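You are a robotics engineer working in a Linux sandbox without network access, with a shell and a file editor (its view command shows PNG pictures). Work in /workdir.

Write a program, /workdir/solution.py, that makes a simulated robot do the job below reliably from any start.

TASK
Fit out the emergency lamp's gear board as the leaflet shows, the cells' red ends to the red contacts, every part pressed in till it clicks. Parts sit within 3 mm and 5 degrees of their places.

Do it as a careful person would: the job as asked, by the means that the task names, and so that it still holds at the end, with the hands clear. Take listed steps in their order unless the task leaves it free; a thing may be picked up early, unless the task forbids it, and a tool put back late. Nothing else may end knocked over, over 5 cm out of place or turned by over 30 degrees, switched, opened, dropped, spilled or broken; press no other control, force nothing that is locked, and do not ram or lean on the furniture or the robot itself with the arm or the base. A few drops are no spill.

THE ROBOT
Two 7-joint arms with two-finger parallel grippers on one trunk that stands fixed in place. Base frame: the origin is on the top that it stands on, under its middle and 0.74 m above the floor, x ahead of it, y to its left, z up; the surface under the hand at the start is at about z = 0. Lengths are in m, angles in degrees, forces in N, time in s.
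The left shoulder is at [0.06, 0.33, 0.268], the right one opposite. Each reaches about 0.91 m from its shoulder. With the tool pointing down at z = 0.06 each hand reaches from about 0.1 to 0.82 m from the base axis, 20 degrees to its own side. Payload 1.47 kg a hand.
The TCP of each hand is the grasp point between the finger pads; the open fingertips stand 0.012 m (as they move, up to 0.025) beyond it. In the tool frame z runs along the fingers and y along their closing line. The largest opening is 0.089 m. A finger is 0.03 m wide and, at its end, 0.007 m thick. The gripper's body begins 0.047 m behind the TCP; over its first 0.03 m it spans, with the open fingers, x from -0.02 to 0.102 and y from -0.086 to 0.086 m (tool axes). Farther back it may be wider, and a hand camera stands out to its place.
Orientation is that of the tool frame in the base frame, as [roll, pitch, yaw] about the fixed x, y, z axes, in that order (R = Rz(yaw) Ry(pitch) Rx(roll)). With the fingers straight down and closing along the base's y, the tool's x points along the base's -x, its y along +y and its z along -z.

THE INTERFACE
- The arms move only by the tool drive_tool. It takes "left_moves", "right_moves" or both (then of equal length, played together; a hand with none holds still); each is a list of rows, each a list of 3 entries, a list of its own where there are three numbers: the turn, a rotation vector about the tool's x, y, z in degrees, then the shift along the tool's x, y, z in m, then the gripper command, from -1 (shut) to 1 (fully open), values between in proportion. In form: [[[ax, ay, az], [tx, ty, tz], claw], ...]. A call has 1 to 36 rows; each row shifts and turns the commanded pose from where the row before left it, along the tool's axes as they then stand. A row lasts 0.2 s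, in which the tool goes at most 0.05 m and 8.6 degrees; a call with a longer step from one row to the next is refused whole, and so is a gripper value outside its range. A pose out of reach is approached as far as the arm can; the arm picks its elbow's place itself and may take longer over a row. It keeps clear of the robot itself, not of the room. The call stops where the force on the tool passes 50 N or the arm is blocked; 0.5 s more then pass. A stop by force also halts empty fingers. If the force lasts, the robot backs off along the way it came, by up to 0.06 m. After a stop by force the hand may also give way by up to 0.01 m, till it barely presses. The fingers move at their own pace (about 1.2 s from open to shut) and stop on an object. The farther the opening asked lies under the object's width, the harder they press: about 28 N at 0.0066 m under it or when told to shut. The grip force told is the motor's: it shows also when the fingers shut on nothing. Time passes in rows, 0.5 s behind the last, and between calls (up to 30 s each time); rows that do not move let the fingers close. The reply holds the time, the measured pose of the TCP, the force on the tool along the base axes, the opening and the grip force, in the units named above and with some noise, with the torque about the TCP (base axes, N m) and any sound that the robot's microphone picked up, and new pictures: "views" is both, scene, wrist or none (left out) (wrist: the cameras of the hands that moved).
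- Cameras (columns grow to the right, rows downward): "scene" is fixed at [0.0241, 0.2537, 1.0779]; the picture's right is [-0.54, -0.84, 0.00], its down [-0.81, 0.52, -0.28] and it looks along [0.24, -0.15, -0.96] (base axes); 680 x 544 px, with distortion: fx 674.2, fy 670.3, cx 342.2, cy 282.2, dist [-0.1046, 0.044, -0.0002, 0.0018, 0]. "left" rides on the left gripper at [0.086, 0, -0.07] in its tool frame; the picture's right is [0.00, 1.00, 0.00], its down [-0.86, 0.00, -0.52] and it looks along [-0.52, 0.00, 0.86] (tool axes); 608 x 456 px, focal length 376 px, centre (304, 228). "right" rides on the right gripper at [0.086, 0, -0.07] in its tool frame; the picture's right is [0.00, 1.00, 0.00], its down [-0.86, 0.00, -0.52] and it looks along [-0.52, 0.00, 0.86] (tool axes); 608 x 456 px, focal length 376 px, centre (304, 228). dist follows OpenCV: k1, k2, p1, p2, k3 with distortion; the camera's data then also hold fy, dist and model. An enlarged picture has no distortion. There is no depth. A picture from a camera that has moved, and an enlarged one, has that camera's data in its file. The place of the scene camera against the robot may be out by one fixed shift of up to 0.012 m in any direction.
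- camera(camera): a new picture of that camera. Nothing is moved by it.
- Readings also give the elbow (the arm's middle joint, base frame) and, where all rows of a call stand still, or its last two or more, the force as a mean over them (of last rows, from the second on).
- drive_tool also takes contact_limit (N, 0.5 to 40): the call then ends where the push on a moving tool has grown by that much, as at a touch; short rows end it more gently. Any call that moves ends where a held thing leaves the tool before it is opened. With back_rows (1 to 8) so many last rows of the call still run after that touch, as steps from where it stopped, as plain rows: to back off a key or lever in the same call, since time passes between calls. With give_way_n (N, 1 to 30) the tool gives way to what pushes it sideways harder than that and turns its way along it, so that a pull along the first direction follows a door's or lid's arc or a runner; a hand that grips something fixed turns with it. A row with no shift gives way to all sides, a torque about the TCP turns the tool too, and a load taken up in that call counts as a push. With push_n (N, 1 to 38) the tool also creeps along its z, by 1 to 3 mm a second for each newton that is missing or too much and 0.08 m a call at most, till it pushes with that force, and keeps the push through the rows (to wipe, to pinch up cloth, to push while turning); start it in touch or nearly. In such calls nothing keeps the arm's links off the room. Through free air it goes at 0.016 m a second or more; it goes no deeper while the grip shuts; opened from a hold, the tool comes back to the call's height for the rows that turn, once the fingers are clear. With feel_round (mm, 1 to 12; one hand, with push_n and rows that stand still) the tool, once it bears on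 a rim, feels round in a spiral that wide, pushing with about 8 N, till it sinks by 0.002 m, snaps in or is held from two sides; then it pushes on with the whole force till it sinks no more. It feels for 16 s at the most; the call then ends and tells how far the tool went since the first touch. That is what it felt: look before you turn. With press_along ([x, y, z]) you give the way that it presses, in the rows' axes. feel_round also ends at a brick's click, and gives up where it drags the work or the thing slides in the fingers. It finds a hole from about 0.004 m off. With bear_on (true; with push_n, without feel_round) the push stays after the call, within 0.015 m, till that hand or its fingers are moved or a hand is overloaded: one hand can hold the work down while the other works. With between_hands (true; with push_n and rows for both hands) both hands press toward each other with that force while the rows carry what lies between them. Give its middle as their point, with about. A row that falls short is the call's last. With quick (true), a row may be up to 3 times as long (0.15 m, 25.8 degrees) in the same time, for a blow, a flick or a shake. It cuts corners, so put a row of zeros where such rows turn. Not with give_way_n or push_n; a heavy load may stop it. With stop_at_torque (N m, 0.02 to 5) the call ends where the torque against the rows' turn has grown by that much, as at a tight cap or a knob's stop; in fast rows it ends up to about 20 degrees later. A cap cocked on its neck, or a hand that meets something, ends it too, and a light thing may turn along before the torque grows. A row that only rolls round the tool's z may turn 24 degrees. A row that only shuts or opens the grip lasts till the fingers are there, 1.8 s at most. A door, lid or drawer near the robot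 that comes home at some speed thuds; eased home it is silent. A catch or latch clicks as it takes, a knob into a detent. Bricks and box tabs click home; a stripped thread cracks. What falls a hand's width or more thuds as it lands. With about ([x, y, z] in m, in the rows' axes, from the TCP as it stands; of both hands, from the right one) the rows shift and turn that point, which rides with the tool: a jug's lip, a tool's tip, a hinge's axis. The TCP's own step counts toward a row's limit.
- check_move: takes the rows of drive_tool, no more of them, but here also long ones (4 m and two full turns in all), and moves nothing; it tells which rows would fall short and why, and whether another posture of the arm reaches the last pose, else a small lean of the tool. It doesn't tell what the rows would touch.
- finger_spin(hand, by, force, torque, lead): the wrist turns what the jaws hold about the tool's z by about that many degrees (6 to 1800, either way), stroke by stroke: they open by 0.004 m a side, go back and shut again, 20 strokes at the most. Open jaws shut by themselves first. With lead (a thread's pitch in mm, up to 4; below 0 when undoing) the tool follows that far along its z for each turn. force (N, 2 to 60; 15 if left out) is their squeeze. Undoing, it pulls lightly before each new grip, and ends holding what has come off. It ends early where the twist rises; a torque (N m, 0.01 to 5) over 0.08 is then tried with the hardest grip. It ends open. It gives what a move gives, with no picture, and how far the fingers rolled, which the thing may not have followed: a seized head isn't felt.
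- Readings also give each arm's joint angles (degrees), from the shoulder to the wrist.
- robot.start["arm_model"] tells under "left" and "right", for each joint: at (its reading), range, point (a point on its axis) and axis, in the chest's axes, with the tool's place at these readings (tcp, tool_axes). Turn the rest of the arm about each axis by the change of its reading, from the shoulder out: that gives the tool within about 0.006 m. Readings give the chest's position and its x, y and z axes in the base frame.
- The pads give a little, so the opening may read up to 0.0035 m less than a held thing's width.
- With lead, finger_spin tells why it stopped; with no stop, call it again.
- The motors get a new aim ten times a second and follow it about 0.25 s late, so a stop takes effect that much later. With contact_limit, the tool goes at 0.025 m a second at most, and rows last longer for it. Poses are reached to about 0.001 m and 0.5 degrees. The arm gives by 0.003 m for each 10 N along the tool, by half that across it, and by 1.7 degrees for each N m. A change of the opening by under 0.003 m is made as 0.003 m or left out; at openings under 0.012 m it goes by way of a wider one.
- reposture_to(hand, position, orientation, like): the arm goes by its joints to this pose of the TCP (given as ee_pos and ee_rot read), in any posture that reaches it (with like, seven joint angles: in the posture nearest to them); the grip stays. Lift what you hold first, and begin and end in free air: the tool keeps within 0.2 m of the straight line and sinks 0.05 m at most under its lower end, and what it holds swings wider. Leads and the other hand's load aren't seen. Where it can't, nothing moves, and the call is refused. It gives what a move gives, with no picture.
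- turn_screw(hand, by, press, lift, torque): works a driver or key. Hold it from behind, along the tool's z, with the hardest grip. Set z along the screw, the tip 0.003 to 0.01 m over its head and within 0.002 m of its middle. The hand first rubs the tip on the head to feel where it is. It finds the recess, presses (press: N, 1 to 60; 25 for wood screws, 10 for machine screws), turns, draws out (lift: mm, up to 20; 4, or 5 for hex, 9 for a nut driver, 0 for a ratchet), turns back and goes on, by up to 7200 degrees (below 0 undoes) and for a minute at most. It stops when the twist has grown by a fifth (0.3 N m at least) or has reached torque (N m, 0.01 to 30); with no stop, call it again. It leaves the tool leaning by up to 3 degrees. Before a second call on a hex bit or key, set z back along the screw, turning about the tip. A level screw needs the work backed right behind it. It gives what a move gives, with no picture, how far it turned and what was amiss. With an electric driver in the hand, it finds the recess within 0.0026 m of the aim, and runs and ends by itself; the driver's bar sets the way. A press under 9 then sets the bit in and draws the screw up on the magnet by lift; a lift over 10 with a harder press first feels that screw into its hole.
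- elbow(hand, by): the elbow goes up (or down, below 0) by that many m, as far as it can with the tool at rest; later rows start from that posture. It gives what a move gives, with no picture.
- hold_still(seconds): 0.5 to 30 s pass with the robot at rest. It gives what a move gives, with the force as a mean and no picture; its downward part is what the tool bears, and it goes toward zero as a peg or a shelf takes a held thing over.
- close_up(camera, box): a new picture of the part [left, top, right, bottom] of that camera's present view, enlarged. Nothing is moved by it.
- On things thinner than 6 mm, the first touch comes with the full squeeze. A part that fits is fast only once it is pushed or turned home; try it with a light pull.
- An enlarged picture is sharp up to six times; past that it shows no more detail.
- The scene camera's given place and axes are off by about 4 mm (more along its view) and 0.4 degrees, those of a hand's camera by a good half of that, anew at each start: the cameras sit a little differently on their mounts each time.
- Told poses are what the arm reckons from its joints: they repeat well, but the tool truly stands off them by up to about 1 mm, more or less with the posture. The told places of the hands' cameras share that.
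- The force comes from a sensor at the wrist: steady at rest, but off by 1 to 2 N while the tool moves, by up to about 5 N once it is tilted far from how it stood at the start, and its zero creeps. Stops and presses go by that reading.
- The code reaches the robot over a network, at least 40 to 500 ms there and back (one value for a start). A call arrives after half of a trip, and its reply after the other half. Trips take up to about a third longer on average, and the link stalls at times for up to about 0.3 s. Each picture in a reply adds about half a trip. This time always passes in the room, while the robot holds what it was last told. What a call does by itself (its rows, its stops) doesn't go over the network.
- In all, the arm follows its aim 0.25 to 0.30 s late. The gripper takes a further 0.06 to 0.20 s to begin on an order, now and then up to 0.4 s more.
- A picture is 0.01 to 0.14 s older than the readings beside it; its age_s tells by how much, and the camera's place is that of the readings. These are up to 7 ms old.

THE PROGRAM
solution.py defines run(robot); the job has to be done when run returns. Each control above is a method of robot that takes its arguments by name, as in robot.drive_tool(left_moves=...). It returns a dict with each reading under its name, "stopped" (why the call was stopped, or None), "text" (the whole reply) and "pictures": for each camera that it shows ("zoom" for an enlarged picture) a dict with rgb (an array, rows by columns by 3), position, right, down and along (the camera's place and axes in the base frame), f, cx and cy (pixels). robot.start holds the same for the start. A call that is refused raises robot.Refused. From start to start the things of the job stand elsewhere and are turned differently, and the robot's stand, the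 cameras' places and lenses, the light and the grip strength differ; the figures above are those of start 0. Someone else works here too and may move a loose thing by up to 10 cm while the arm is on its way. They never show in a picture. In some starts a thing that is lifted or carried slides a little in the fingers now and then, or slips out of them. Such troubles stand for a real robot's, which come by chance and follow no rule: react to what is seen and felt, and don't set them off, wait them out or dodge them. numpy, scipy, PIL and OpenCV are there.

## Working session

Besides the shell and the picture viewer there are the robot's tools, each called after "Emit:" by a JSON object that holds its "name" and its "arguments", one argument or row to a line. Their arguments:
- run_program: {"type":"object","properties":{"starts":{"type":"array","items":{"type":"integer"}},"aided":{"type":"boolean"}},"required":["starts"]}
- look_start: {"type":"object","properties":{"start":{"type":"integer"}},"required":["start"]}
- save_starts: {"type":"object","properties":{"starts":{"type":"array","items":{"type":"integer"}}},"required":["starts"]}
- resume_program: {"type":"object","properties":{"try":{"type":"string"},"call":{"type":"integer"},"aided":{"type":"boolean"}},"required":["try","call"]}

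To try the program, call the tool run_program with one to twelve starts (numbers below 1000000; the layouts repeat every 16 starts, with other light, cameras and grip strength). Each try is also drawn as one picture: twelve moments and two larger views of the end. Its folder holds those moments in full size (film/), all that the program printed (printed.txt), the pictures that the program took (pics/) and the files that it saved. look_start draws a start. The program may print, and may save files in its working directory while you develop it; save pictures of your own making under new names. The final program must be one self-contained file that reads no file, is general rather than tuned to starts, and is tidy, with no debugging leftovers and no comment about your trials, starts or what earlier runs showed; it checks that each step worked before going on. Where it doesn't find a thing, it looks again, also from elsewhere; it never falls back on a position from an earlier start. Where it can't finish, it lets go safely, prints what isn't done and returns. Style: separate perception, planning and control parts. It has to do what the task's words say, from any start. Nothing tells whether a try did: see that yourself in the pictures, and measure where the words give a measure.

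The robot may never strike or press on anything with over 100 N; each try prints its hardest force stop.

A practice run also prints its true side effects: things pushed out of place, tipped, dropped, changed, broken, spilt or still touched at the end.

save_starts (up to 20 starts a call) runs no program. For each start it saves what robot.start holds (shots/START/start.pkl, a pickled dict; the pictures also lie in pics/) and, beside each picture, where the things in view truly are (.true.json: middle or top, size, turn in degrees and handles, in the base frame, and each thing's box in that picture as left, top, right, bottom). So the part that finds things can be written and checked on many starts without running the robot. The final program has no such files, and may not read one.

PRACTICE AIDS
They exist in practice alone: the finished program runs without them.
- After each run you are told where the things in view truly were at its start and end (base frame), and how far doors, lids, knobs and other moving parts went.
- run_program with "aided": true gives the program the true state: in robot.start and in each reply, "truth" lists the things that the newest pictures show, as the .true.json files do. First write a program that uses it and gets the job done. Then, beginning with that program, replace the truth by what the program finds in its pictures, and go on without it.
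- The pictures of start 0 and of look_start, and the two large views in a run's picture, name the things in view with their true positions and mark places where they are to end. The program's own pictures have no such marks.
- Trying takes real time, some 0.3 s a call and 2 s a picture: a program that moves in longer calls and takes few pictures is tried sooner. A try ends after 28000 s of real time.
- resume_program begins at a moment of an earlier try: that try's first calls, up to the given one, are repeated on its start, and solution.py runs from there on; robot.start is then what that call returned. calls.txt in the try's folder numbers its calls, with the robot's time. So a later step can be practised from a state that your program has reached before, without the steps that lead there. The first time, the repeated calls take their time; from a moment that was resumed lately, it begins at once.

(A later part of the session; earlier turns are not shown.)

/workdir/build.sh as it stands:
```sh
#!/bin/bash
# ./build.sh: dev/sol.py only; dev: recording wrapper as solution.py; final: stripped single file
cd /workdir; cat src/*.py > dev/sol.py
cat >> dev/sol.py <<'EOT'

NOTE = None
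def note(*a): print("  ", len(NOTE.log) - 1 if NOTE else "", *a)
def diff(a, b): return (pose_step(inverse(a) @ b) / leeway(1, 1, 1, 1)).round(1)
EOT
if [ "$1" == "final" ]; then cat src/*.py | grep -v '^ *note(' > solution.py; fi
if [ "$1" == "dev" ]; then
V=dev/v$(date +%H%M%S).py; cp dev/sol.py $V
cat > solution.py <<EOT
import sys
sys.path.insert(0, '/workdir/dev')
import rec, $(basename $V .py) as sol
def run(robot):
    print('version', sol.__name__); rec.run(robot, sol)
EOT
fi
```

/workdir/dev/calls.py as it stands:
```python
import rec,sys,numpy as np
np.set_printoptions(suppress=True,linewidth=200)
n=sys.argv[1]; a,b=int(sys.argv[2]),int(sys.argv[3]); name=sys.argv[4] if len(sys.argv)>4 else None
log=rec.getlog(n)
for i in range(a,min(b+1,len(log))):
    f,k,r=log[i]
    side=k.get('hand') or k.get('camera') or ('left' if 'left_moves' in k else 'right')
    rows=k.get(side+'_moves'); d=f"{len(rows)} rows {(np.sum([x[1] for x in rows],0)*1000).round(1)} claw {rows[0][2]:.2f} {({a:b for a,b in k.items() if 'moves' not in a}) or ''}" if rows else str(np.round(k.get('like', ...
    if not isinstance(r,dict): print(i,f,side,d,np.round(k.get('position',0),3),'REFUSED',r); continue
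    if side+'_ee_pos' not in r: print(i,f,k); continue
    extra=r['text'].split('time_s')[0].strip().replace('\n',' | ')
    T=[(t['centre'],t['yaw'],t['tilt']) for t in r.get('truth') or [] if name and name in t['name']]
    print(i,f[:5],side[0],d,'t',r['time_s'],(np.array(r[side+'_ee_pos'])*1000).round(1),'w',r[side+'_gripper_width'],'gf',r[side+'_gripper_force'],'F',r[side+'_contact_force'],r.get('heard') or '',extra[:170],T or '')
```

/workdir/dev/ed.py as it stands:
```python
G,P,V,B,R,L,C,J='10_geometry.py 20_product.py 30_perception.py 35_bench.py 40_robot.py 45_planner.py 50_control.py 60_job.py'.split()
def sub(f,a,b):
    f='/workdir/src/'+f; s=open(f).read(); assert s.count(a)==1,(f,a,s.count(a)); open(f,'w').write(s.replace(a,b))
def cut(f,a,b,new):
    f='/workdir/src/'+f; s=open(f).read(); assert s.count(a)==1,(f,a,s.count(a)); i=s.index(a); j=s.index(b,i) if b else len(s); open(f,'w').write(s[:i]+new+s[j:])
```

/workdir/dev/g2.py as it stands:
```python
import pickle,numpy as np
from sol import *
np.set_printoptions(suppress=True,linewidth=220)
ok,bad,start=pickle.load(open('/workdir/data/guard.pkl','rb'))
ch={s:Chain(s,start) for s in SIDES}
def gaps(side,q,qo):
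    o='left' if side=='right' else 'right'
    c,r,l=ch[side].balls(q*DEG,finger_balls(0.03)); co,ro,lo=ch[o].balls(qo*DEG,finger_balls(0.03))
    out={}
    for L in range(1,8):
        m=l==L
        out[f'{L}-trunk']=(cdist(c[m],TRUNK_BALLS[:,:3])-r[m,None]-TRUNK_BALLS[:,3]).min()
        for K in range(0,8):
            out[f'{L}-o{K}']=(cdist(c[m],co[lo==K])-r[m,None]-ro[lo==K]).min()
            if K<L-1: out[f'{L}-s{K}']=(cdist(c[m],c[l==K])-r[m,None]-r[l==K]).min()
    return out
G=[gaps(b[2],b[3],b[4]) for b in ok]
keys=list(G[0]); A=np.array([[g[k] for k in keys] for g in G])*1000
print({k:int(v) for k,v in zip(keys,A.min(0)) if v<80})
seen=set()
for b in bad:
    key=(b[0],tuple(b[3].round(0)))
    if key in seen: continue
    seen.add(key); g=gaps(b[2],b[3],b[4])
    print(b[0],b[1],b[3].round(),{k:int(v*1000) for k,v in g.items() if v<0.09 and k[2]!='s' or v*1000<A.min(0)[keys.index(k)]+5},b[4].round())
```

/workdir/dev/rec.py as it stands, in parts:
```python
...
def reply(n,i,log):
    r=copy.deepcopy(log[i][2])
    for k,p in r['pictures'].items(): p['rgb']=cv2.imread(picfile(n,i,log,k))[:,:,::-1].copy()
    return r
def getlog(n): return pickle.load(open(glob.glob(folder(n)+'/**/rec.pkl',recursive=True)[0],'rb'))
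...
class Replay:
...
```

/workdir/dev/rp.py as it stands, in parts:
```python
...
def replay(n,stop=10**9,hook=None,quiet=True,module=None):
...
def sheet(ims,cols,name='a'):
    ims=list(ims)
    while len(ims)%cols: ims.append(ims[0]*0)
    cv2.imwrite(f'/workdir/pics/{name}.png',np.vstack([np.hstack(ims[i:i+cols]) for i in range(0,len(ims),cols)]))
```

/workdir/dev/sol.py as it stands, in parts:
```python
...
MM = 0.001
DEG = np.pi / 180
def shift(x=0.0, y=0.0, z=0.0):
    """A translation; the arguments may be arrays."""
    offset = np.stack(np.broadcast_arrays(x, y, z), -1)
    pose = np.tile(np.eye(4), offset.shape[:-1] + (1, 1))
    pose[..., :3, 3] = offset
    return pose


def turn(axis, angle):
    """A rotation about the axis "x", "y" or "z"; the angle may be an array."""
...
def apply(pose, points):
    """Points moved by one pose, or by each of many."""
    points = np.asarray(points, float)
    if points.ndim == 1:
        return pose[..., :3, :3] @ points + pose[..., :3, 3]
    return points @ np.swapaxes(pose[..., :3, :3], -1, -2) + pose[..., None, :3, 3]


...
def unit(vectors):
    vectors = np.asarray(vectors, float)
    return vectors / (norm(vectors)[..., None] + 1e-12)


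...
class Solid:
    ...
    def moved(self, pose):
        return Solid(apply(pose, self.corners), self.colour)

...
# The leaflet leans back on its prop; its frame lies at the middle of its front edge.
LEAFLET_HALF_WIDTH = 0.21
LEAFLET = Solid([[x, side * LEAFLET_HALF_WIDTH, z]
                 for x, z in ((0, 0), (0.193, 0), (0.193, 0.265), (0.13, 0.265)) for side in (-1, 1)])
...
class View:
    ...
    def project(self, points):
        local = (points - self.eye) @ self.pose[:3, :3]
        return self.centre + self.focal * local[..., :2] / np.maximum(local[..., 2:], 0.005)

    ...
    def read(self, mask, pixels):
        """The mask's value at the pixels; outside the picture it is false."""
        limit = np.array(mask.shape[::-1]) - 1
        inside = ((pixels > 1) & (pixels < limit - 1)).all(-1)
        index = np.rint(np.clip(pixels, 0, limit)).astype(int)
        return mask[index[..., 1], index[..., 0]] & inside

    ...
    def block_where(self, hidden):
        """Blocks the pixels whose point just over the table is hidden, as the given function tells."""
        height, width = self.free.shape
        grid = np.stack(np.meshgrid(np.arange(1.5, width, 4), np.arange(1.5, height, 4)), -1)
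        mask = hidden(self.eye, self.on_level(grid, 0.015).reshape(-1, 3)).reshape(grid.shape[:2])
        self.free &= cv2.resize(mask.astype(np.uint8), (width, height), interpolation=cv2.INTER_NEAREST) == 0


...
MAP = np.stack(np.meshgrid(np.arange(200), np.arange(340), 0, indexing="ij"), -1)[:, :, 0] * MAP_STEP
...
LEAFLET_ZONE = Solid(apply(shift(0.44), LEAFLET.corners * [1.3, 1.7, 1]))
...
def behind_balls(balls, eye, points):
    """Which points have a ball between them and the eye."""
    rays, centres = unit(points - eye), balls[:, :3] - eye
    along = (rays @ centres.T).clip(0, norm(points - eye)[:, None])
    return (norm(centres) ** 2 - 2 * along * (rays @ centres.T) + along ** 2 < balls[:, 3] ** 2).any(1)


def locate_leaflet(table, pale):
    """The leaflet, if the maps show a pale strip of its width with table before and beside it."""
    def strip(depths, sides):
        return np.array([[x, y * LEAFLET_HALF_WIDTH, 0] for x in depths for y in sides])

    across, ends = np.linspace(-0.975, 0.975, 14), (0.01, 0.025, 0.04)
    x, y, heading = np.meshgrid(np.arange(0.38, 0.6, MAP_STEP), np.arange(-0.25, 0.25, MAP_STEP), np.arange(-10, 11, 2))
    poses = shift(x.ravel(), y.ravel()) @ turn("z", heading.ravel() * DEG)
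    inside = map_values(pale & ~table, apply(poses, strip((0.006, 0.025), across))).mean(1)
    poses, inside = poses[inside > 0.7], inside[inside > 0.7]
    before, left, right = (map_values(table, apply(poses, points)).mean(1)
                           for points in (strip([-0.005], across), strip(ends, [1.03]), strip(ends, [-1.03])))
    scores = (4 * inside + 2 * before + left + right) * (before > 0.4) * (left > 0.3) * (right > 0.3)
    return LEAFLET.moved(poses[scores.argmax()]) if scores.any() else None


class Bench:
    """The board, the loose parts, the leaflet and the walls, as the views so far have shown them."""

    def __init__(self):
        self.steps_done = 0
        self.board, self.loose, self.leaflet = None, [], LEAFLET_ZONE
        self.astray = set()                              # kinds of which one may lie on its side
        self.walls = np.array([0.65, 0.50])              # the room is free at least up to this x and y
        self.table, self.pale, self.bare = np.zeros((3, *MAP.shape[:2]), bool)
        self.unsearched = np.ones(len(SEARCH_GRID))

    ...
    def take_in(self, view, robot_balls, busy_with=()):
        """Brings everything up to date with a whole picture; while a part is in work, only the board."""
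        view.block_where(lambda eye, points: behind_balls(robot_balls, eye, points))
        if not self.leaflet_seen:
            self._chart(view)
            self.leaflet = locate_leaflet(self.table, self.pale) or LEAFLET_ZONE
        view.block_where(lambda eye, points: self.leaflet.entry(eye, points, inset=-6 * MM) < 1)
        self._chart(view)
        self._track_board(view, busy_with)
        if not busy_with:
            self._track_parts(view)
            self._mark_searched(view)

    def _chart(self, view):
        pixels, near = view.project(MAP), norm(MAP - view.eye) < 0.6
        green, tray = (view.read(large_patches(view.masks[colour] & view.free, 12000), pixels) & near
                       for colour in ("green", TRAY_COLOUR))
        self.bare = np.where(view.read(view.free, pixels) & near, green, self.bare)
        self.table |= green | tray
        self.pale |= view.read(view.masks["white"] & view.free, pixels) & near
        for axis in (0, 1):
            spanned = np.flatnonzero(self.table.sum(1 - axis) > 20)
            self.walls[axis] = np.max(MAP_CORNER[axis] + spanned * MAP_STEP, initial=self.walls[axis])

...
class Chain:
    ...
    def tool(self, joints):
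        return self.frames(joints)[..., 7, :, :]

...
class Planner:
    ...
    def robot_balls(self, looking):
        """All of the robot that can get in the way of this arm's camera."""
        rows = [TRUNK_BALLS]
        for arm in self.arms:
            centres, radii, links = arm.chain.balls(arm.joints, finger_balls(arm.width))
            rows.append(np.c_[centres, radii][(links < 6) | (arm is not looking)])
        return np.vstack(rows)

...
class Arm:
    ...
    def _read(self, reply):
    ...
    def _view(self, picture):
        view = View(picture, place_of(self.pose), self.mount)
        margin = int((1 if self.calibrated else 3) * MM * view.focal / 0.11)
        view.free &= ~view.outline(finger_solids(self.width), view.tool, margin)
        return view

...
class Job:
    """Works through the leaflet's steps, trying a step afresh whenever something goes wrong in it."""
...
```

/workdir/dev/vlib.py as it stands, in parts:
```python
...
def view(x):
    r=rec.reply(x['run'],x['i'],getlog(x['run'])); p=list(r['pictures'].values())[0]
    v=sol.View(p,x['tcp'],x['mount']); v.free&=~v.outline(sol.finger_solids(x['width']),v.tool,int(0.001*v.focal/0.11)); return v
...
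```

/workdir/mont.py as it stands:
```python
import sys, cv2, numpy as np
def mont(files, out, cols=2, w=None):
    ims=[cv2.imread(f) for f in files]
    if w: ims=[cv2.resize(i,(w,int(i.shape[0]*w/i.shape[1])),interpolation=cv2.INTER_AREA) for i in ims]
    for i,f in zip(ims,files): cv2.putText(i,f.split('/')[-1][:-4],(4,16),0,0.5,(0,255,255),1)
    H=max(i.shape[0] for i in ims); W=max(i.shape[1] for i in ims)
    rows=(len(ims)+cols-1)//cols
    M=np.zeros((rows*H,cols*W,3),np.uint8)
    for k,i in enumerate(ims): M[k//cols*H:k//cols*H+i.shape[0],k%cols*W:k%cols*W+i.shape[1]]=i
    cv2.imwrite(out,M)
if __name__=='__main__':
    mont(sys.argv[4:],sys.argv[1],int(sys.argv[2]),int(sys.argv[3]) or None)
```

View /workdir/start0/pics/000_scene.png

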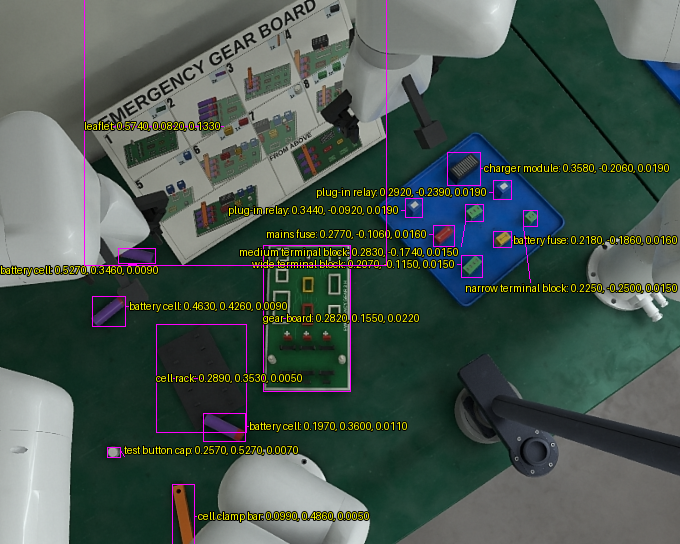

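```bash
cd /workdir/dev; cat >> g2.py <<'E'
print()
for key in ('7-o0','7-s0','7-s1','7-trunk','7-o1','6-o0'):
    k=keys.index(key); print(key); seen=set()
    for i in np.argsort(A[:,k])[:200]:
        b=ok[i]; kk=(b[0],tuple((b[3]/6).round()))
        if kk in seen: continue
        seen.add(kk)
        if len(seen)>9: break
        print('  ',b[0],b[1],b[2],b[3].round(),(ch[b[2]].tool(b[3]*DEG)[:3,3]*1000).round(),int(A[i,k]),b[5],b[6])
E
python g2.py | tail -61; python calls.py 23.7 58 66;  python calls.py 23.3 96 107
```

```text
7-o0
   023_start3 98 right [68. 40. 12. 83.  2. 70. 40.] [155. 247.  96.] 26 drive_tool 0.0315
   023_start3 99 right [66. 53. 14. 61.  7. 90. 38.] [155. 248.  98.] 29 drive_tool 0.0319
   023_start3 104 right [65. 52. 15. 58.  7. 94. 39.] [155. 247. 124.] 29 drive_tool 0.0319
   023_start3 102 right [66. 56. 14. 62.  6. 86. 37.] [155. 247.  58.] 29 drive_tool 0.0
   023_start7 86 right [65. 49. 15. 69.  5. 89. 32.] [148. 221.  96.] 34 drive_tool 0.032
   023_start7 91 right [65. 47. 16. 67.  5. 93. 33.] [149. 220. 124.] 34 drive_tool 0.032
   023_start7 89 right [65. 52. 15. 70.  4. 85. 32.] [148. 221.  59.] 34 drive_tool 0.0
   023_start7 106 right [  64.   42.   17.   86.   -3.   66. -145.] [159. 232.  53.] 34 drive_tool 0.0
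   023_start7 103 right [  64.   39.   17.   84.   -2.   71. -145.] [160. 233.  95.] 35 drive_tool 0.032
7-s0
   022_start1 270 left [ 126. -100.  -67.  175.  -60.  115.   30.] [125. 221.  82.] 50 drive_tool 0.0
   022_start1 275 left [ 123. -100.  -71.  176.  -65.  114.   28.] [126. 221.  68.] 51 drive_tool 0.0
   022_start1 268 left [ 128. -100.  -63.  173.  -56.  116.   31.] [125. 221.  95.] 51 drive_tool 0.0
   022_start1 278 left [ 130. -100.  -60.  172.  -54.  116.   32.] [125. 221. 104.] 52 drive_tool 0.0
   022_start1 276 left [124. -99. -71. 176. -65. 114.  29.] [126. 220.  68.] 52 drive_tool 0.0
   022_start1 263 left [106. -50. -49. 178. -45.  67.   9.] [123. 206.  49.] 53 drive_tool 0.0173
   022_start1 264 left [106. -50. -49. 178. -45.  67.   9.] [124. 206.  49.] 54 drive_tool 0.0221
   022_start1 266 left [115. -79. -49. 174. -45.  97.  18.] [126. 217. 107.] 55 reposture_to 0.0221
   022_start1 261 left [106. -51. -49. 178. -45.  68.   9.] [124. 206.  52.] 55 drive_tool 0.0173
7-s1
   022_start6 135 left [  67.  -63.  -19.  159.    1.   93. -120.] [126. 199. 232.] 50 drive_tool 0.0884
   022_start1 277 left [ 130. -100.  -60.  172.  -54.  116.   32.] [126. 220. 105.] 58 drive_tool 0.0
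   022_start1 266 left [115. -79. -49. 174. -45.  97.  18.] [126. 217. 107.] 60 reposture_to 0.0221
   022_start1 268 left [ 128. -100.  -63.  173.  -56.  116.   31.] [125. 221.  95.] 61 drive_tool 0.0
   023_start2 127 left [-25. -58.  20. 157.  -0.  90. 120.] [219. 381. 233.] 65 reposture_to 0.0884
   022_start1 270 left [ 126. -100.  -67.  175.  -60.  115.   30.] [125. 221.  82.] 67 drive_tool 0.0
   022_start1 257 left [106. -64. -39. 174. -36.  83.   8.] [123. 206. 106.] 72 drive_tool 0.0173
   022_start1 275 left [ 123. -100.  -71.  176.  -65.  114.   28.] [126. 221.  68.] 73 drive_tool 0.0
   023_start0 150 left [-67. -69. -20. 166. -24.  84. 107.] [ 32. 511. 193.] 74 reposture_to 0.0888
7-trunk
   022_start1 52 left [ 76.  -6.   3. 158.   2.  29. -16.] [121.   7.  55.] 6 drive_tool 0.0173
   022_start1 64 left [ 74. -12.   4. 163.   2.  28. -17.] [123.  32.  56.] 11 drive_tool 0.0
   022_start1 49 left [ 76.  -8.   3. 157.   2.  31. -16.] [122.   7.  64.] 12 drive_tool 0.0173
   022_start1 44 left [ 77. -13.   2. 156.   2.  37. -16.] [121.   7.  92.] 21 reposture_to 0.0173
   022_start1 54 left [ 76. -14.   4. 156.   2.  37. -16.] [122.   7.  94.] 22 drive_tool 0.0221
   022_start1 55 left [ 75. -18.   3. 160.   2.  38. -17.] [124.  31.  92.] 25 reposture_to 0.0221
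   022_start1 67 left [ 74. -20.   4. 160.   2.  40. -18.] [123.  32. 102.] 28 drive_tool 0.0
   022_start6 145 left [ 66.  -7.  10. 164.   1.  24. 135.] [138.  45.  31.] 32 drive_tool 0.018
   023_start5 705 right [ 67.   7.   9. 146.  -2.  26. -50.] [150.  50.  34.] 33 drive_tool 0.0168
7-o1
   023_start7 108 right [  63.   38.   19.   83.   -3.   74. -144.] [161. 233. 118.] 30 drive_tool 0.032
   023_start7 83 right [67. 37. 14. 84.  1. 73. 34.] [161. 232. 118.] 30 drive_tool 0.032
   023_start7 116 right [  62.   39.   20.   80.   -4.   75. -144.] [165. 237. 117.] 33 drive_tool 0.032
   023_start3 98 right [68. 40. 12. 83.  2. 70. 40.] [155. 247.  96.] 33 drive_tool 0.0315
   023_start7 133 right [68. 39. 12. 80.  1. 75. 33.] [168. 239. 117.] 35 drive_tool 0.032
   023_start7 124 right [  61.   41.   21.   79.   -5.   76. -144.] [169. 241. 117.] 36 drive_tool 0.032
   023_start7 91 right [65. 47. 16. 67.  5. 93. 33.] [149. 220. 124.] 37 drive_tool 0.032
   023_start7 102 right [  64.   39.   17.   84.   -2.   71. -145.] [160. 233.  96.] 38 drive_tool 0.032
   023_start7 103 right [  64.   39.   17.   84.   -2.   71. -145.] [160. 233.  95.] 39 drive_tool 0.032
6-o0
   023_start0 101 right [ 65.  62.  28.  59. -32.  62.  61.] [196. 359.  32.] 35 drive_tool 0.0179
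   023_start0 97 right [82. 54. -4. 59. -0. 64. 48.] [196. 359.  93.] 44 drive_tool 0.0328
   023_start0 102 right [ 65.  58.  29.  56. -29.  69.  60.] [196. 360. 100.] 49 drive_tool 0.0179
   023_start7 106 right [  64.   42.   17.   86.   -3.   66. -145.] [159. 232.  53.] 54 drive_tool 0.0
   023_start7 81 right [67. 42. 13. 86.  0. 66. 33.] [160. 232.  53.] 55 drive_tool 0.0
   023_start3 96 right [68. 40. 12. 83.  2. 70. 40.] [155. 246.  95.] 57 reposture_to 0.0
   023_start7 114 right [  63.   44.   18.   84.   -4.   67. -145.] [164. 237.  53.] 57 drive_tool 0.0
   023_start7 131 right [68. 44. 11. 83.  1. 68. 32.] [167. 240.  52.] 58 drive_tool 0.0
   023_start7 122 right [  62.   45.   20.   82.   -6.   68. -144.] [169. 241.  51.] 60 drive_tool 0.0
58 repos r [ 62.  19.  10. 114.   0.  55. -35.] t 127.4 [215.2 140.3 103.2] w 0.0 gf 22.8 F [0.3, 0.1, 0.3]   
59 repos r [67. 38. 12. 86.  1. 71. 33.] t 129.8 [163.9 228.4  95.6] w 0.0 gf 22.5 F [0.9, -0.2, 0.9]   
60 drive r 1 rows [-0.  0.  0.] claw -0.27  t 131.5 [163.9 228.4  95.6] w 0.032 gf 0.2 F [0.7, -0.2, 0.7]   
61 drive r 1 rows [-0.  0.  0.] claw -0.27 {'views': 'wrist'} t 132.5 [163.9 228.4  95.6] w 0.032 gf 0.1 F [1.0, -0.1, 0.7]   
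62 drive r 3 rows [-15.8   0.1   4.6] claw -0.27  t 135.9 [152.3 216.1  96.7] w 0.032 gf 0.0 F [1.6, 0.1, 1.3]   
63 drive r 14 rows [33.1  0.  56.4] claw -0.27 {'contact_limit': 5} t 139.0 [152.5 217.   53.1] w 0.032 gf 0.0 F [1.7, 0.0, 1.5]   
64 close_up {'camera': 'right', 'box': [177, 86, 460, 299]}
65 drive r 1 rows [-0.  0.  0.] claw -1.00  t 141.2 [152.5 217.   53.3] w 0.0 gf 22.8 F [1.9, 0.1, 1.3]   
66 drive r 1 rows [-0.  0.  0.] claw -0.27  t 142.8 [152.5 217.   53.3] w 0.032 gf 0.0 F [1.9, 0.3, 1.4]   
96 repos r [67. 39. 13. 83.  1. 70. 41.] t 146.8 [156.4 245.6  95.3] w 0.0 gf 22.7 F [0.0, 0.1, -0.1]   
97 drive r 1 rows [ 0. -0.  0.] claw -0.27  t 149.0 [156.  246.3  95.9] w 0.0315 gf 0.2 F [0.6, -0.8, 0.4]   
98 drive r 1 rows [ 0. -0.  0.] claw -0.27 {'views': 'wrist'} t 149.8 [155.9 246.3  95.9] w 0.0315 gf 0.0 F [1.2, -0.5, -0.4]   
99 drive r 4 rows [ 0.  -1.  -1.4] claw -0.27  t 152.4 [155.2 247.5  97.8] w 0.0319 gf 0.0 F [0.0, 0.1, 0.1]   
100 drive r 13 rows [32.3  0.  56.4] claw -0.27 {'contact_limit': 5} t 154.8 [155.8 247.4  59.2] w 0.0319 gf 0.1 F [0.0, -0.2, 0.0]   
101 close_up {'camera': 'right', 'box': [193, 152, 409, 314]}
102 drive r 1 rows [-0.  0.  0.] claw -1.00  t 156.4 [155.9 247.4  59. ] w 0.0 gf 22.7 F [0.1, 0.1, 0.3]   
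103 drive r 1 rows [-0.  0.  0.] claw -0.27  t 157.8 [155.9 247.4  59. ] w 0.0319 gf 0.2 F [0.2, -0.1, 0.2]   
104 drive r 4 rows [-32.3   0.  -56.4] claw -0.27  t 162.1 [155.3 247.2 123.9] w 0.0319 gf 0.0 F [0.4, -0.2, 0.0]   
105 reposture_to right [65. 52. 15. 63.  7. 90. 38.] [0.151 0.244 0.097] REFUSED it found no way there; nothing moved
106 reposture_to right [65. 52. 15. 63.  7. 90. 38.] [0.151 0.244 0.097] REFUSED it found no way there; nothing moved
107 reposture_to right [65. 52. 15. 63.  7. 90. 38.] [0.151 0.244 0.097] REFUSED it found no way there; nothing moved
```

```bash
cd /workdir/dev; cat t8.py; cat ed.py; python calls.py 23.3 115 135 | cut -c1-150; python calls.py 23.3 14 21 | cut -c1-330; head -20 ../runs/023_start3/printed.txt; cat mont.py
```

```text
from plib import *
from truths import truth
class R:
    def __init__(s,n): s.start=pickle.load(open(f'/workdir/shots/{n}/start.pkl','rb'))
for n in map(int,sys.argv[1:]):
    t0=time.time(); job=Job(R(n)); P=job.planner; b=job.bench
    for arm in job.arms: b.take_in(arm.first_view(),P.robot_balls(arm))
    print('start',n,round(time.time()-t0,1),b.walls,b.leaflet_seen,b.board and desc(b.board),[(t.kind.name[:6],round(t.trust,2)) for t in b.loose])
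    if n==0: print({a.side:(P.parked[a]/DEG).round() for a in job.arms},[P.room(a,P.parked[a][None],finger_balls(0.088)) for a in job.arms])
    T=true_things(truth(n)); b.board=[t for t in T if t.kind.is_board][0]; b.loose=[t for t in T if not t.kind.is_board]
    L=[t for t in truth(n) if t['name']=='leaflet'][0]; b.leaflet=LEAFLET.moved(shift(*L['centre'][:2])@turn('z',0.)@shift(-0.0965)); b.walls[1]=max(0.52,max(t.place[1] for t in T)+0.1)
    for a in job.arms:
        t0=time.time(); r=P.route(a,P.parked[a]); a.joints=r[-1]; a.at_work=False; print('  park',a.side,len(r),round(time.time()-t0,2))
    b.bare[:]=(MAP[...,0]>0.08)&(MAP[...,0]<0.44); again=False
    while b.steps_done<13:
        seat=SEATS[b.steps_done]
        t0=time.time()
        if not b.parts(seat.kind): b.note_step_done(); continue
        try: tr=TransferSearch(P,seat).best(not again)
        except Setback as e: print('  ',e,round(time.time()-t0,1)); b.loose.remove(b.parts(seat.kind)[0]); b.note_step_done(); continue
        t1=time.time(); a=tr.arm; P.other(a).joints=P.parked[P.other(a)]; P.other(a).pose=P.other(a).chain.tool(P.other(a).joints)
        DBG=(a,tr)
        a.width=tr.opening; r1=P.route(a,tr.over_part); a.joints=tr.over_part; a.pose=a.chain.tool(a.joints); a.load=Thing(seat.kind,inverse(tr.grasp.hold)); a.width=tr.grasp.width
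        r2=P.route(a,tr.over_goal); a.joints=tr.over_goal; a.pose=a.chain.tool(a.joints); a.load=None
        print(f"   {seat.kind.name[:10]:10s} {a.side:5s} seat {tr.to_seat} lean {tr.grasp.lean/DEG:4.0f} gcost {tr.grasp.cost:.1f} cost {tr.cost:.1f} op {(tr.opening-tr.grasp.width)/MM:.0f} t {t1-t0:.1f} {time.time()-t1:.1f} routes {len(r1)} {len(r2)}",(tr.over_part/DEG).round().astype(int),(tr.over_goal/DEG).round().astype(int))
        b.loose.remove(tr.grasp.thing); again=not tr.to_seat
        if again: b.loose.append(Thing(seat.kind,tr.goal,1)); print('      staged',tr.goal[:3,3]); continue
        a.aim=tr.goal@tr.grasp.hold; pa,tool,_=P.press_posture(a,apply(b.board.pose@seat.pose,[0,0,seat.kind.shape.size[2]/2]))
        if pa is not a or tilt_of(tool)<179*DEG or abs(wrap(heading_of(tool)-heading_of(a.aim)))>0.1: print('      press',pa.side,180-tilt_of(tool)/DEG,wrap(heading_of(tool)-heading_of(a.aim))/DEG)
        b.note_step_done()
G,P,V,B,R,L,C,J='10_geometry.py 20_product.py 30_perception.py 35_bench.py 40_robot.py 45_planner.py 50_control.py 60_job.py'.split()
def sub(f,a,b):
    f='/workdir/src/'+f; s=open(f).read(); assert s.count(a)==1,(f,a,s.count(a)); open(f,'w').write(s.replace(a,b))
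def cut(f,a,b,new):
    f='/workdir/src/'+f; s=open(f).read(); assert s.count(a)==1,(f,a,s.count(a)); i=s.index(a); j=s.index(b,i) if b else len(s); open(f,'w').write(s[:i]+new+s[j:])
115 reposture_to right [65. 52. 15. 63.  7. 90. 38.] [0.151 0.244 0.097] REFUSED it found no way there; nothing moved
116 repos r [ 28.  10.   7.  76.   3. 106.  14.] t 194.5 [428.5 -57.9 395.3] w 0.0319 gf 0.0 F [0.1, -0.4, 0.3]   
117 repos r [-10. -33.  -0.  94.  -0. 119. -10.] t 196.9 [ 279.9 -369.8  528.2] w 0.0319 gf 0.0 F [0.0, 0.0, 0.3]   
14 repos l [ 47.   4.  -2. 128.   6.  49. 134.] t 24.9 [370.7  -2.2 142.1] w 0.0889 gf 0.1 F [0.1, -0.2, 0.1]   
15 repos l [ 26.   5.   1. 135.  -0.  39.  26.] t 27.7 [445.5 131.   92.9] w 0.0889 gf 0.0 F [0.1, -0.1, -0.5]   
16 drive l 1 rows [ 0. -0.  0.] claw -0.27  t 29.3 [445.6 131.1  92.8] w 0.0327 gf 0.1 F [0.0, 0.1, 0.0]   
17 drive l 1 rows [ 0. -0.  0.] claw -0.27 {'views': 'wrist'} t 30.1 [445.6 131.1  92.8] w 0.0327 gf 0.1 F [0.1, -0.5, -0.2]   
18 drive l 1 rows [-0.2  2.   0.1] claw -0.27  t 32.3 [445.3 129.6  92.7] w 0.0327 gf 0.1 F [0.2, 0.0, 0.2]   
19 drive l 13 rows [-0.   0.  62.3] claw -0.27 {'contact_limit': 5} t 35.2 [445.1 129.3  48.1] w 0.0327 gf 0.1 F [0.1, -0.1, -0.1]   
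20 drive l 3 rows [  0.    0.  -44.4] claw -0.27  t 37.2 [444.8 129.3  92.9] w 0.0327 gf 0.0 F [0.0, 0.0, 0.2]   
21 repos l [ 10. -14.  -1. 115.   0.  79.   8.] t 38.8 [463.4 267.4 329.1] w 0.0327 gf 0.1 F [0.0, -0.3, -0.5]   
version v021343
   4 search left [('cell', 0.9)]
   4 plan left [423. 132.  12.] [ 26.   5.   1. 135.  -0.  39.  26.] 3.8
   13 mount [-0.6 -2.2  3.4 -0.2  0.1  0. ]
   17 pick left [422.8 129.7   8.9] 178 0 0.85 lean 0 cost 2.1 True
Setback with the cell: the fingers met something on their way down.
   19 at
   19 plan right [258. 177.  10.] [ 70.  24.   0. 109.   2.  47.  92.] 2.9
   31 mount [0.9 2.2 0.3 0.1 0.1 0. ]
   34 pick right [259.7 169.   12.5] -24 2 0.88 lean 0 cost 1.0 True
   37 refit 0.96 [ 0.1 -0.2 -0.   0.1 -0.5 -0. ]
   42 refit 1.0 [ 0.4  0.2 -0.1 -0.  -0.2  0.2]
   45 refit 1.0 [ 0.  -0.   0.1 -0.   0.1  0. ]
   45 board 0.97 [ 0.1  0.1  0.1 -0.   0.   0. ]
   47 touch [-0.1 -0.2 -6.7 -0.   0.1 -0.1] [-0.1 -0.4  0.7]
   54 top 5.7
   59 press 6.7 [ 0.2 -1.1 10.4] 1
   62 check 0.95 [0.3 0.1 0.1 0.  0.2 0.2] True
1. The cell is home.
   62 plan right [423. 130.   9.] [  49.   33.    1.   94.   -1.   53. -128.] 4.3
import sys,cv2,numpy as np,rec
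n=sys.argv[1]; log=rec.getlog(n); ims=[]
for i in map(int,sys.argv[2:]):
    while not (isinstance(log[i][2],dict) and log[i][2]['pictures']): i-=1
    im=cv2.resize(cv2.imread(rec.picfile(n,i,log,list(log[i][2]['pictures'])[0])),(608,456),interpolation=cv2.INTER_AREA); cv2.putText(im,str(i),(5,20),0,0.7,(255,255,255),2); ims.append(im)
c=3 if len(ims)>4 else 2 if len(ims)>1 else 1
while len(ims)%c: ims.append(ims[0]*0)
cv2.imwrite('/workdir/pics/a.png',np.vstack([np.hstack(ims[i:i+c]) for i in range(0,len(ims),c)]))
```

```bash
cd /workdir/dev; python - <<'E'
import rec
log=rec.getlog('23.3')
print(log[19][2]['text'][:700]); print(log[19][2]['stopped'])
print([ (t['name'],t['centre'],t['yaw']) for t in log[17][2]['truth']])
E
python mont.py 23.3 17 66
```

```text
time_s: 35.2
left_ee_pos: [0.4451, 0.1293, 0.0481]
left_ee_rot: [179.8, -0.7, -1.7]
left_contact_force: [0.1, -0.1, -0.1]
left_torque: [0.04, 0.04, 0.0]
left_gripper_width: 0.0327
left_gripper_force: 0.1
left_joint angles: [29.6, 11.4, -2.0, 136.9, 0.5, 31.0, 25.6]
left_elbow: [0.156, 0.2771, 0.5449]
right_ee_pos: [0.2798, -0.3705, 0.528]
right_ee_rot: [-179.9, 0.0, 0.0]
right_contact_force: [-0.1, -0.4, 0.1]
right_torque: [0.06, -0.02, 0.0]
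right_gripper_width: 0.0889
right_gripper_force: 0.1
right_joint angles: [-9.8, -33.0, -0.3, 94.3, -0.1, 118.7, -10.1]
right_elbow: [-0.054, -0.311, 0.5418]
left joints allow a turn about the tool's z of: [210.0, -190.0]
chest position: [-0.0001, -0.0002
stopped in row 12 (left hand): the force on the tool changed by as much as was asked; the commanded pose now lies on the row's line, as far along as the tool got
[('gear board', [0.278, -0.071, 0.022], 116.0), ('charger module', [0.326, -0.474, 0.019], -115.0), ('plug-in relay', [0.374, -0.37, 0.019], -114.0), ('plug-in relay', [0.252, -0.468, 0.019], -116.0), ('mains fuse', [0.31, -0.347, 0.016], -112.0), ('battery fuse', [0.218, -0.384, 0.016], -118.0), ('narrow terminal block', [0.189, -0.441, 0.015], -111.0), ('medium terminal block', [0.279, -0.408, 0.015], -119.0), ('wide terminal block', [0.246, -0.318, 0.015], -110.0), ('battery cell', [0.26, 0.169, 0.013], -24.0), ('battery cell', [0.132, 0.229, 0.009], -143.0), ('battery cell', [0.423, 0.13, 0.009], 178.0), ('cell clamp bar', [0.333, 0.254, 0.005], -86.0), ('test button cap', [0.07, 0.068, 0.007], 157.0), ('cell rack', [0.302, 0.172, 0.005], -92.0), ('leaflet', [0.587, -0.078, 0.133], -87.0)]
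```

View /workdir/pics/a.png

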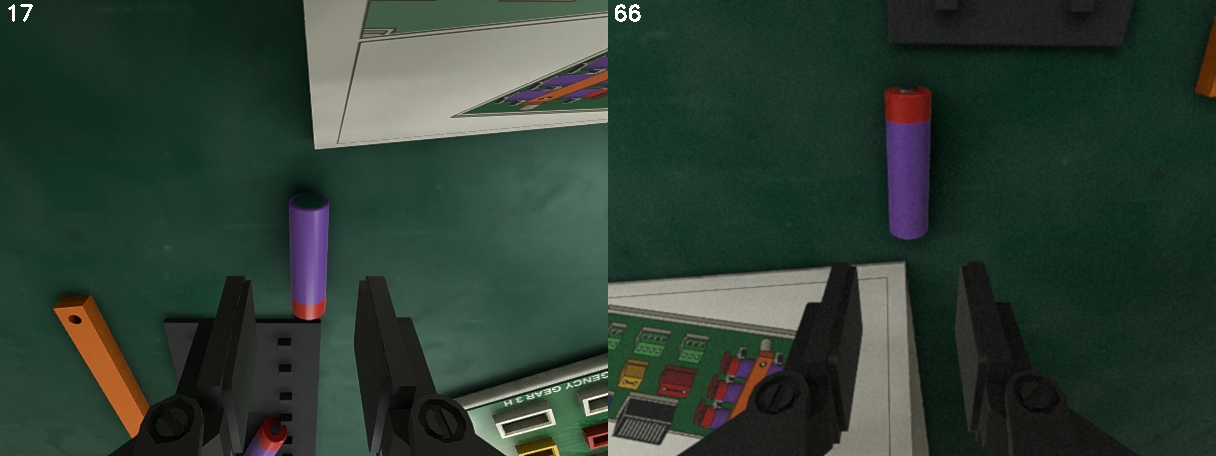

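```bash
cd /workdir/dev; cat > t17.py <<'E'
import rp,rec,sys,numpy as np,cv2
np.set_printoptions(suppress=True,linewidth=200)
for n in sys.argv[1:]:
    sol,job,fits=rp.replay(n,stop=18)
    log=rec.getlog(n); L=[t for e in log[:30] if isinstance(e[2],dict) for t in e[2].get('truth') or [] if t['name']=='leaflet'][0]
    true=sol.LEAFLET.moved(sol.shift(*L['centre'][:2])@sol.turn('z',(L['yaw']+90)*sol.DEG)@sol.shift(-0.0965))
    b=job.bench
    print(n,L['centre'],L['yaw'],L.get('size'),b.leaflet_seen,((b.leaflet.corners-true.corners)[:2,:2]*1000).round().tolist())
    again=sol.locate_leaflet(b.table,b.pale)
    print('   again',again and ((again.corners-true.corners)[:2,:2]*1000).round().tolist())
    im=np.zeros(b.table.shape+(3,),np.uint8); im[b.table]=(0,120,0); im[b.pale]+=np.uint8([130,130,130]); im=cv2.resize(im,None,fx=3,fy=3,interpolation=0)
    for S,c in ((true,(0,0,255)),(b.leaflet,(255,0,0))):
        p=((S.corners[[0,1,3,2],:2]-sol.MAP_CORNER)/sol.MAP_STEP*3+1)[:,::-1].astype(np.int32); cv2.polylines(im,[p],True,c,1)
    cv2.imwrite(f'/workdir/pics/l{n}.png',im[200:500,200:800])
rp.sheet([cv2.imread(f'/workdir/pics/l{n}.png') for n in sys.argv[1:]],2)
E
python t17.py 23.0 23.2 23.3 23.4 23.5 23.7
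```

```text
23.0 [0.574, 0.082, 0.133] -87.0 [0.42, 0.193, 0.265] True [[-1.0, -2.0], [6.0, -2.0]]
   again [[-1.0, -2.0], [6.0, -2.0]]
23.2 [0.607, -0.009, 0.133] -92.0 [0.42, 0.193, 0.265] True [[-1.0, 1.0], [-1.0, 1.0]]
   again [[-1.0, 1.0], [-1.0, 1.0]]
23.3 [0.587, -0.078, 0.133] -87.0 [0.42, 0.193, 0.265] True [[15.0, -41.0], [-7.0, -43.0]]
   again None
23.4 [0.594, -0.074, 0.133] -90.0 [0.42, 0.193, 0.265] True [[-5.0, -1.0], [10.0, -1.0]]
   again [[-5.0, -1.0], [10.0, -1.0]]
23.5 [0.586, 0.016, 0.133] -85.0 [0.42, 0.193, 0.265] True [[4.0, -47.0], [-4.0, -48.0]]
   again None
23.7 [0.599, -0.081, 0.133] -88.0 [0.42, 0.193, 0.265] True [[-3.0, -1.0], [-3.0, -1.0]]
   again [[2.0, 4.0], [2.0, 4.0]]
```

View /workdir/pics/a.png

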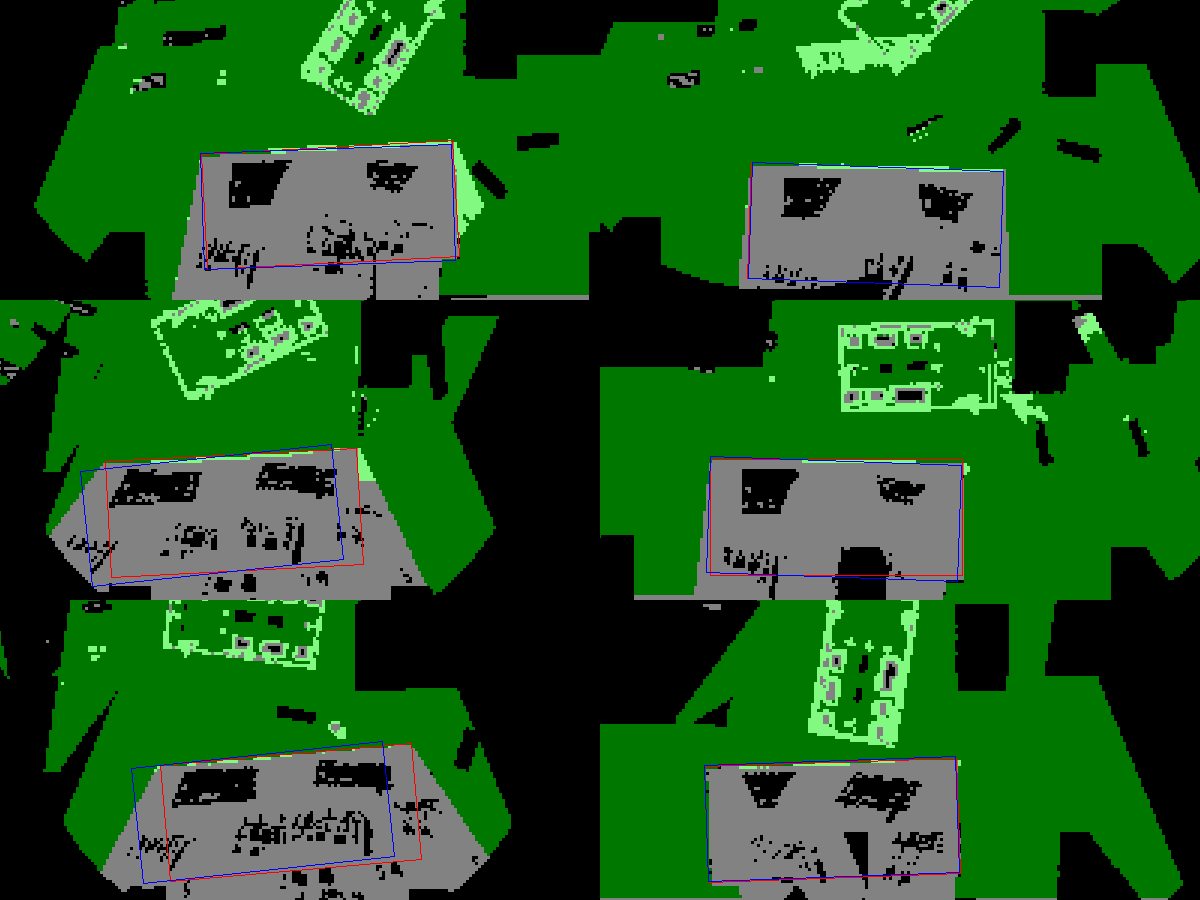

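```bash
cd /workdir/dev; python - <<'E'
from ed import *
cut(B,'def locate_leaflet(','class Bench:','''class LeafletFinder:
    """Sums up, over the views, how well each pose of the leaflet puts its pale face on the edge of the table's green."""

    def __init__(self):
        x, y, heading = np.meshgrid(np.arange(0.38, 0.6, 5 * MM), np.arange(-0.25, 0.25, 5 * MM), np.arange(-10, 11, 2))
        self.places = np.c_[x.ravel(), y.ravel(), heading.ravel() * DEG]
        self.votes = np.zeros((len(self.places), 3))  # for its lower edge and its two ends

    def _rim(self, inset):
        """For each pose, points so far inside the face's lower edge (14 of them) and its ends (4 each)."""
        lower = [(inset, y) for y in np.linspace(-0.95, 0.95, 14) * LEAFLET_HALF_WIDTH]
        ends = [(up, side * (LEAFLET_HALF_WIDTH - inset)) for side in (-1, 1) for up in (0.015, 0.03, 0.045, 0.06)]
        x, y, heading = self.places.T
        return apply(shift(x, y) @ turn("z", heading), [up * LEAFLET_SLOPE + [0, y, 0] for up, y in lower + ends])

    def take_in(self, view):
        """The leaflet, once its lower edge and one of its ends have shown."""
        inner, outer = view.project(self._rim(6 * MM)), view.project(self._rim(-6 * MM))
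        shown = view.read(view.free, inner) & view.read(view.free, outer)
        borne_out = view.read(view.masks["white"], inner) & view.read(view.masks["green"], outer)
        self.votes += np.add.reduceat(shown * np.where(borne_out, 1, -0.5), [0, 14, 18], axis=1)
        scores = self.votes.sum(1)
        best = scores > scores.max() - 1
        lower, *ends = self.votes[best].mean(0)
        x, y, heading = self.places[best].mean(0)
        return LEAFLET.moved(shift(x, y) @ turn("z", heading)) if lower >= 8 and max(ends) >= 3 else None


''')
sub(P,'LEAFLET_HALF_WIDTH = 0.21\n','LEAFLET_HALF_WIDTH, LEAFLET_SLOPE = 0.21, unit([0.13, 0, 0.265])\n')
sub(B,'self.table, self.pale, self.bare = np.zeros((3, *MAP.shape[:2]), bool)','self.table, self.bare = np.zeros((2, *MAP.shape[:2]), bool)\n        self.leaflet_finder = LeafletFinder()')
sub(B,'''        if not self.leaflet_seen:
            self._chart(view)
            self.leaflet = locate_leaflet(self.table, self.pale) or LEAFLET_ZONE
''','''        if self.steps_done == 0 or not self.leaflet_seen:
            self.leaflet = self.leaflet_finder.take_in(view) or self.leaflet
''')
sub(B,'''        self.pale |= view.read(view.masks["white"] & view.free, pixels) & near
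''','')
E
cd ..; ./build.sh; cd dev; cat > t17.py <<'E'
import rec,sys,numpy as np,cv2,time,glob
from sol import *
np.set_printoptions(suppress=True,linewidth=200)
for n in sys.argv[1:]:
    log=rec.getlog(n); L=[t for e in log[:30] if isinstance(e[2],dict) for t in e[2].get('truth') or [] if t['name']=='leaflet'][0]
    true=LEAFLET.moved(shift(*L['centre'][:2])@turn('z',(L['yaw']+90)*DEG)@shift(-0.0965))
    job=Job(rec.Replay(n)); F=LeafletFinder(); out=[]; t0=time.time()
    for i in range(0,30):
        if log[i][0] not in('start','drive_tool') or not isinstance(log[i][2],dict) or not log[i][2]['pictures']: continue
        r=rec.reply(n,i,log)
        for a in job.arms: a._read(r)
        for a in job.arms:
            if a.side in r['pictures']:
                v=a._view(r['pictures'][a.side]); balls=job.planner.robot_balls(a); v.block_where(lambda e,p:behind_balls(balls,e,p))
                s=F.take_in(v); out.append((i,s and ((s.corners-true.corners)[:2,:2]*1000).round().astype(int).ravel().tolist()))
    print(n,round((time.time()-t0)/len(out),2),out)
E
python t17.py 23.0 23.2 23.3 23.4 23.5 23.7 $(ls -d ../runs/022* | sed 's/.*022_start/22./'); grep -n -B1 -A12 "pick.*" ../runs/023_start4/printed.txt | sed -n '/3. The cell/,/4. The/p' | head -80
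```

```text
23.0 0.34 [(0, [6, 3, -1, 3]), (0, [6, 3, -1, 3]), (4, [6, 3, -1, 3]), (6, [6, 3, -1, 3]), (11, [6, 3, -1, 3]), (14, [6, 3, -1, 3]), (17, [6, 3, -1, 3]), (22, [6, 3, -1, 3])]
23.2 0.32 [(0, [-6, 3, -6, 3]), (0, [-1, 1, -1, 1]), (4, [-1, 1, -1, 1]), (6, [-1, 1, -1, 1]), (8, [-1, 1, -1, 1]), (11, [-1, 1, -1, 1]), (15, [-1, 1, -1, 1]), (23, [-1, 1, -1, 1])]
23.3 0.32 [(0, [3, -2, -4, -2]), (0, [3, -2, -4, -2]), (4, [3, -2, -4, -2]), (7, [3, -2, -4, -2]), (10, [3, -2, -4, -2]), (13, [3, -2, -4, -2]), (17, [3, -2, -4, -2]), (25, [3, -2, -4, -2]), (28, [3, -2, -4, -2])]
23.4 0.32 [(0, [8, 4, 3, 4]), (0, [3, 4, 3, 4]), (5, [3, 4, 3, 4]), (8, [3, 4, 3, 4]), (11, [3, 4, 3, 4]), (15, [3, 4, 3, 4]), (22, [3, 4, 3, 4])]
23.5 0.33 [(0, [4, -5, -4, -5]), (0, [4, -5, -4, -5]), (4, [4, -5, -4, -5]), (9, [4, -5, -4, -5]), (12, [4, -5, -4, -5]), (15, [4, -7, -4, -8]), (20, [4, -7, -4, -8])]
23.7 0.31 [(0, [1, 2, -1, 1]), (0, [2, -1, 2, -1]), (6, [2, -1, 2, -1]), (8, [2, -1, 2, -1]), (13, [2, 2, 2, 2]), (16, [2, 2, 2, 2]), (19, [2, 4, 2, 4]), (24, [2, 4, 2, 4])]
22.1 0.33 [(0, [3, 3, 3, 3]), (0, [3, 0, 3, 0]), (4, [3, 0, 3, 0]), (6, [3, 0, 3, 0]), (9, [3, 0, 3, 0]), (12, [3, 0, 3, 0]), (16, [3, 0, 3, 0]), (26, [3, 0, 3, 0]), (28, [3, 0, 3, 0])]
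22.6 0.32 [(0, [0, 1, 0, 1]), (0, [0, 1, 0, 1]), (6, [0, 1, 0, 1]), (11, [0, 1, 0, 1]), (14, [0, 1, 0, 1]), (16, [0, 1, 0, 1]), (19, [0, 1, 0, 1])]
35-3. The cell is home.
36-   104 plan left [297. 389.   5.] [-13. -34.  -1. 172.  -1.  43.  16.] 1.9
37:   107 pick left [284.5 383.    7.2] 30 0 0.52 lean 0 cost 0.3 True
38-   110 refit 0.66 [ 0.2 -0.2 -0.7 -0.  -0.3 -0. ]
39-   110 rival 0.68 [-3.8 -0.2 -1.2  0.   0.4  0. ]
40-   114 refit 0.48 [-0.  -0.1 -0.1  0.   0.2  0.2]
41-   114 rival 0.53 [-5.5 -0.3 -2.3  0.1  5.6  0.3]
42-   117 refit 0.51 [-0.1 -0.1 -0.1  0.   0.2  0.3]
43-   117 rival 0.58 [-5.7 -0.2 -0.   0.  -0.2  0.3]
44-   117 board 0.86 [-0.1  0.2 -0.1  0.  -0.   0. ]
45-   119 touch [ -0.4   0.1 -11.    0.2  -0.1   0. ] [-0.7  0.5  1.4]
46-   121 refit 0.48 [-0.1 -0.  -0.1 -0.   0.   0. ]
47-   121 rival 0.52 [-1.3 -0.2  1.2  0.1  4.4  0.4]
48-   124 refit 0.5 [-0.1 -0.  -0.1 -0.   0.   0. ]
49-   124 rival 0.56 [-4.3 -0.   0.1 -0.   0.6  0.1]
--
98-   219 mount [-0.4  0.2 -6.  -0.1  0.2  0.1]
99:   224 pick right [ 334.6 -298.5   19.2] -102 0 0.96 lean 0 cost -0.3 True
100-   227 refit 0.96 [ 0.  -0.1  0.3  0.1 -0.1 -0. ]
101-   232 board lost 0.42 0.6540084388185654
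102-   232 refit 1.0 [-0.2 -0.2  0.4 -0.1 -0.  -0.2]
103-Setback with the charger module: the board has moved.
104-   232 at
105-   242 search right [('char', 0.5), ('char', 0.4)]
106-   242 plan right [ 103. -294.   18.] [ 83. -66. -51. 176. -33.  94.  32.] 9.6
107-Setback with the charger module: the right arm refused a move: it found no way there; nothing moved.
108-   244 at
109-   244 plan right [ 103. -294.   18.] [ 83. -66. -51. 176. -33.  94.  32.] 9.3
110-Setback with the charger module: the right arm refused a move: it found no way there; nothing moved.
111-   245 at
```

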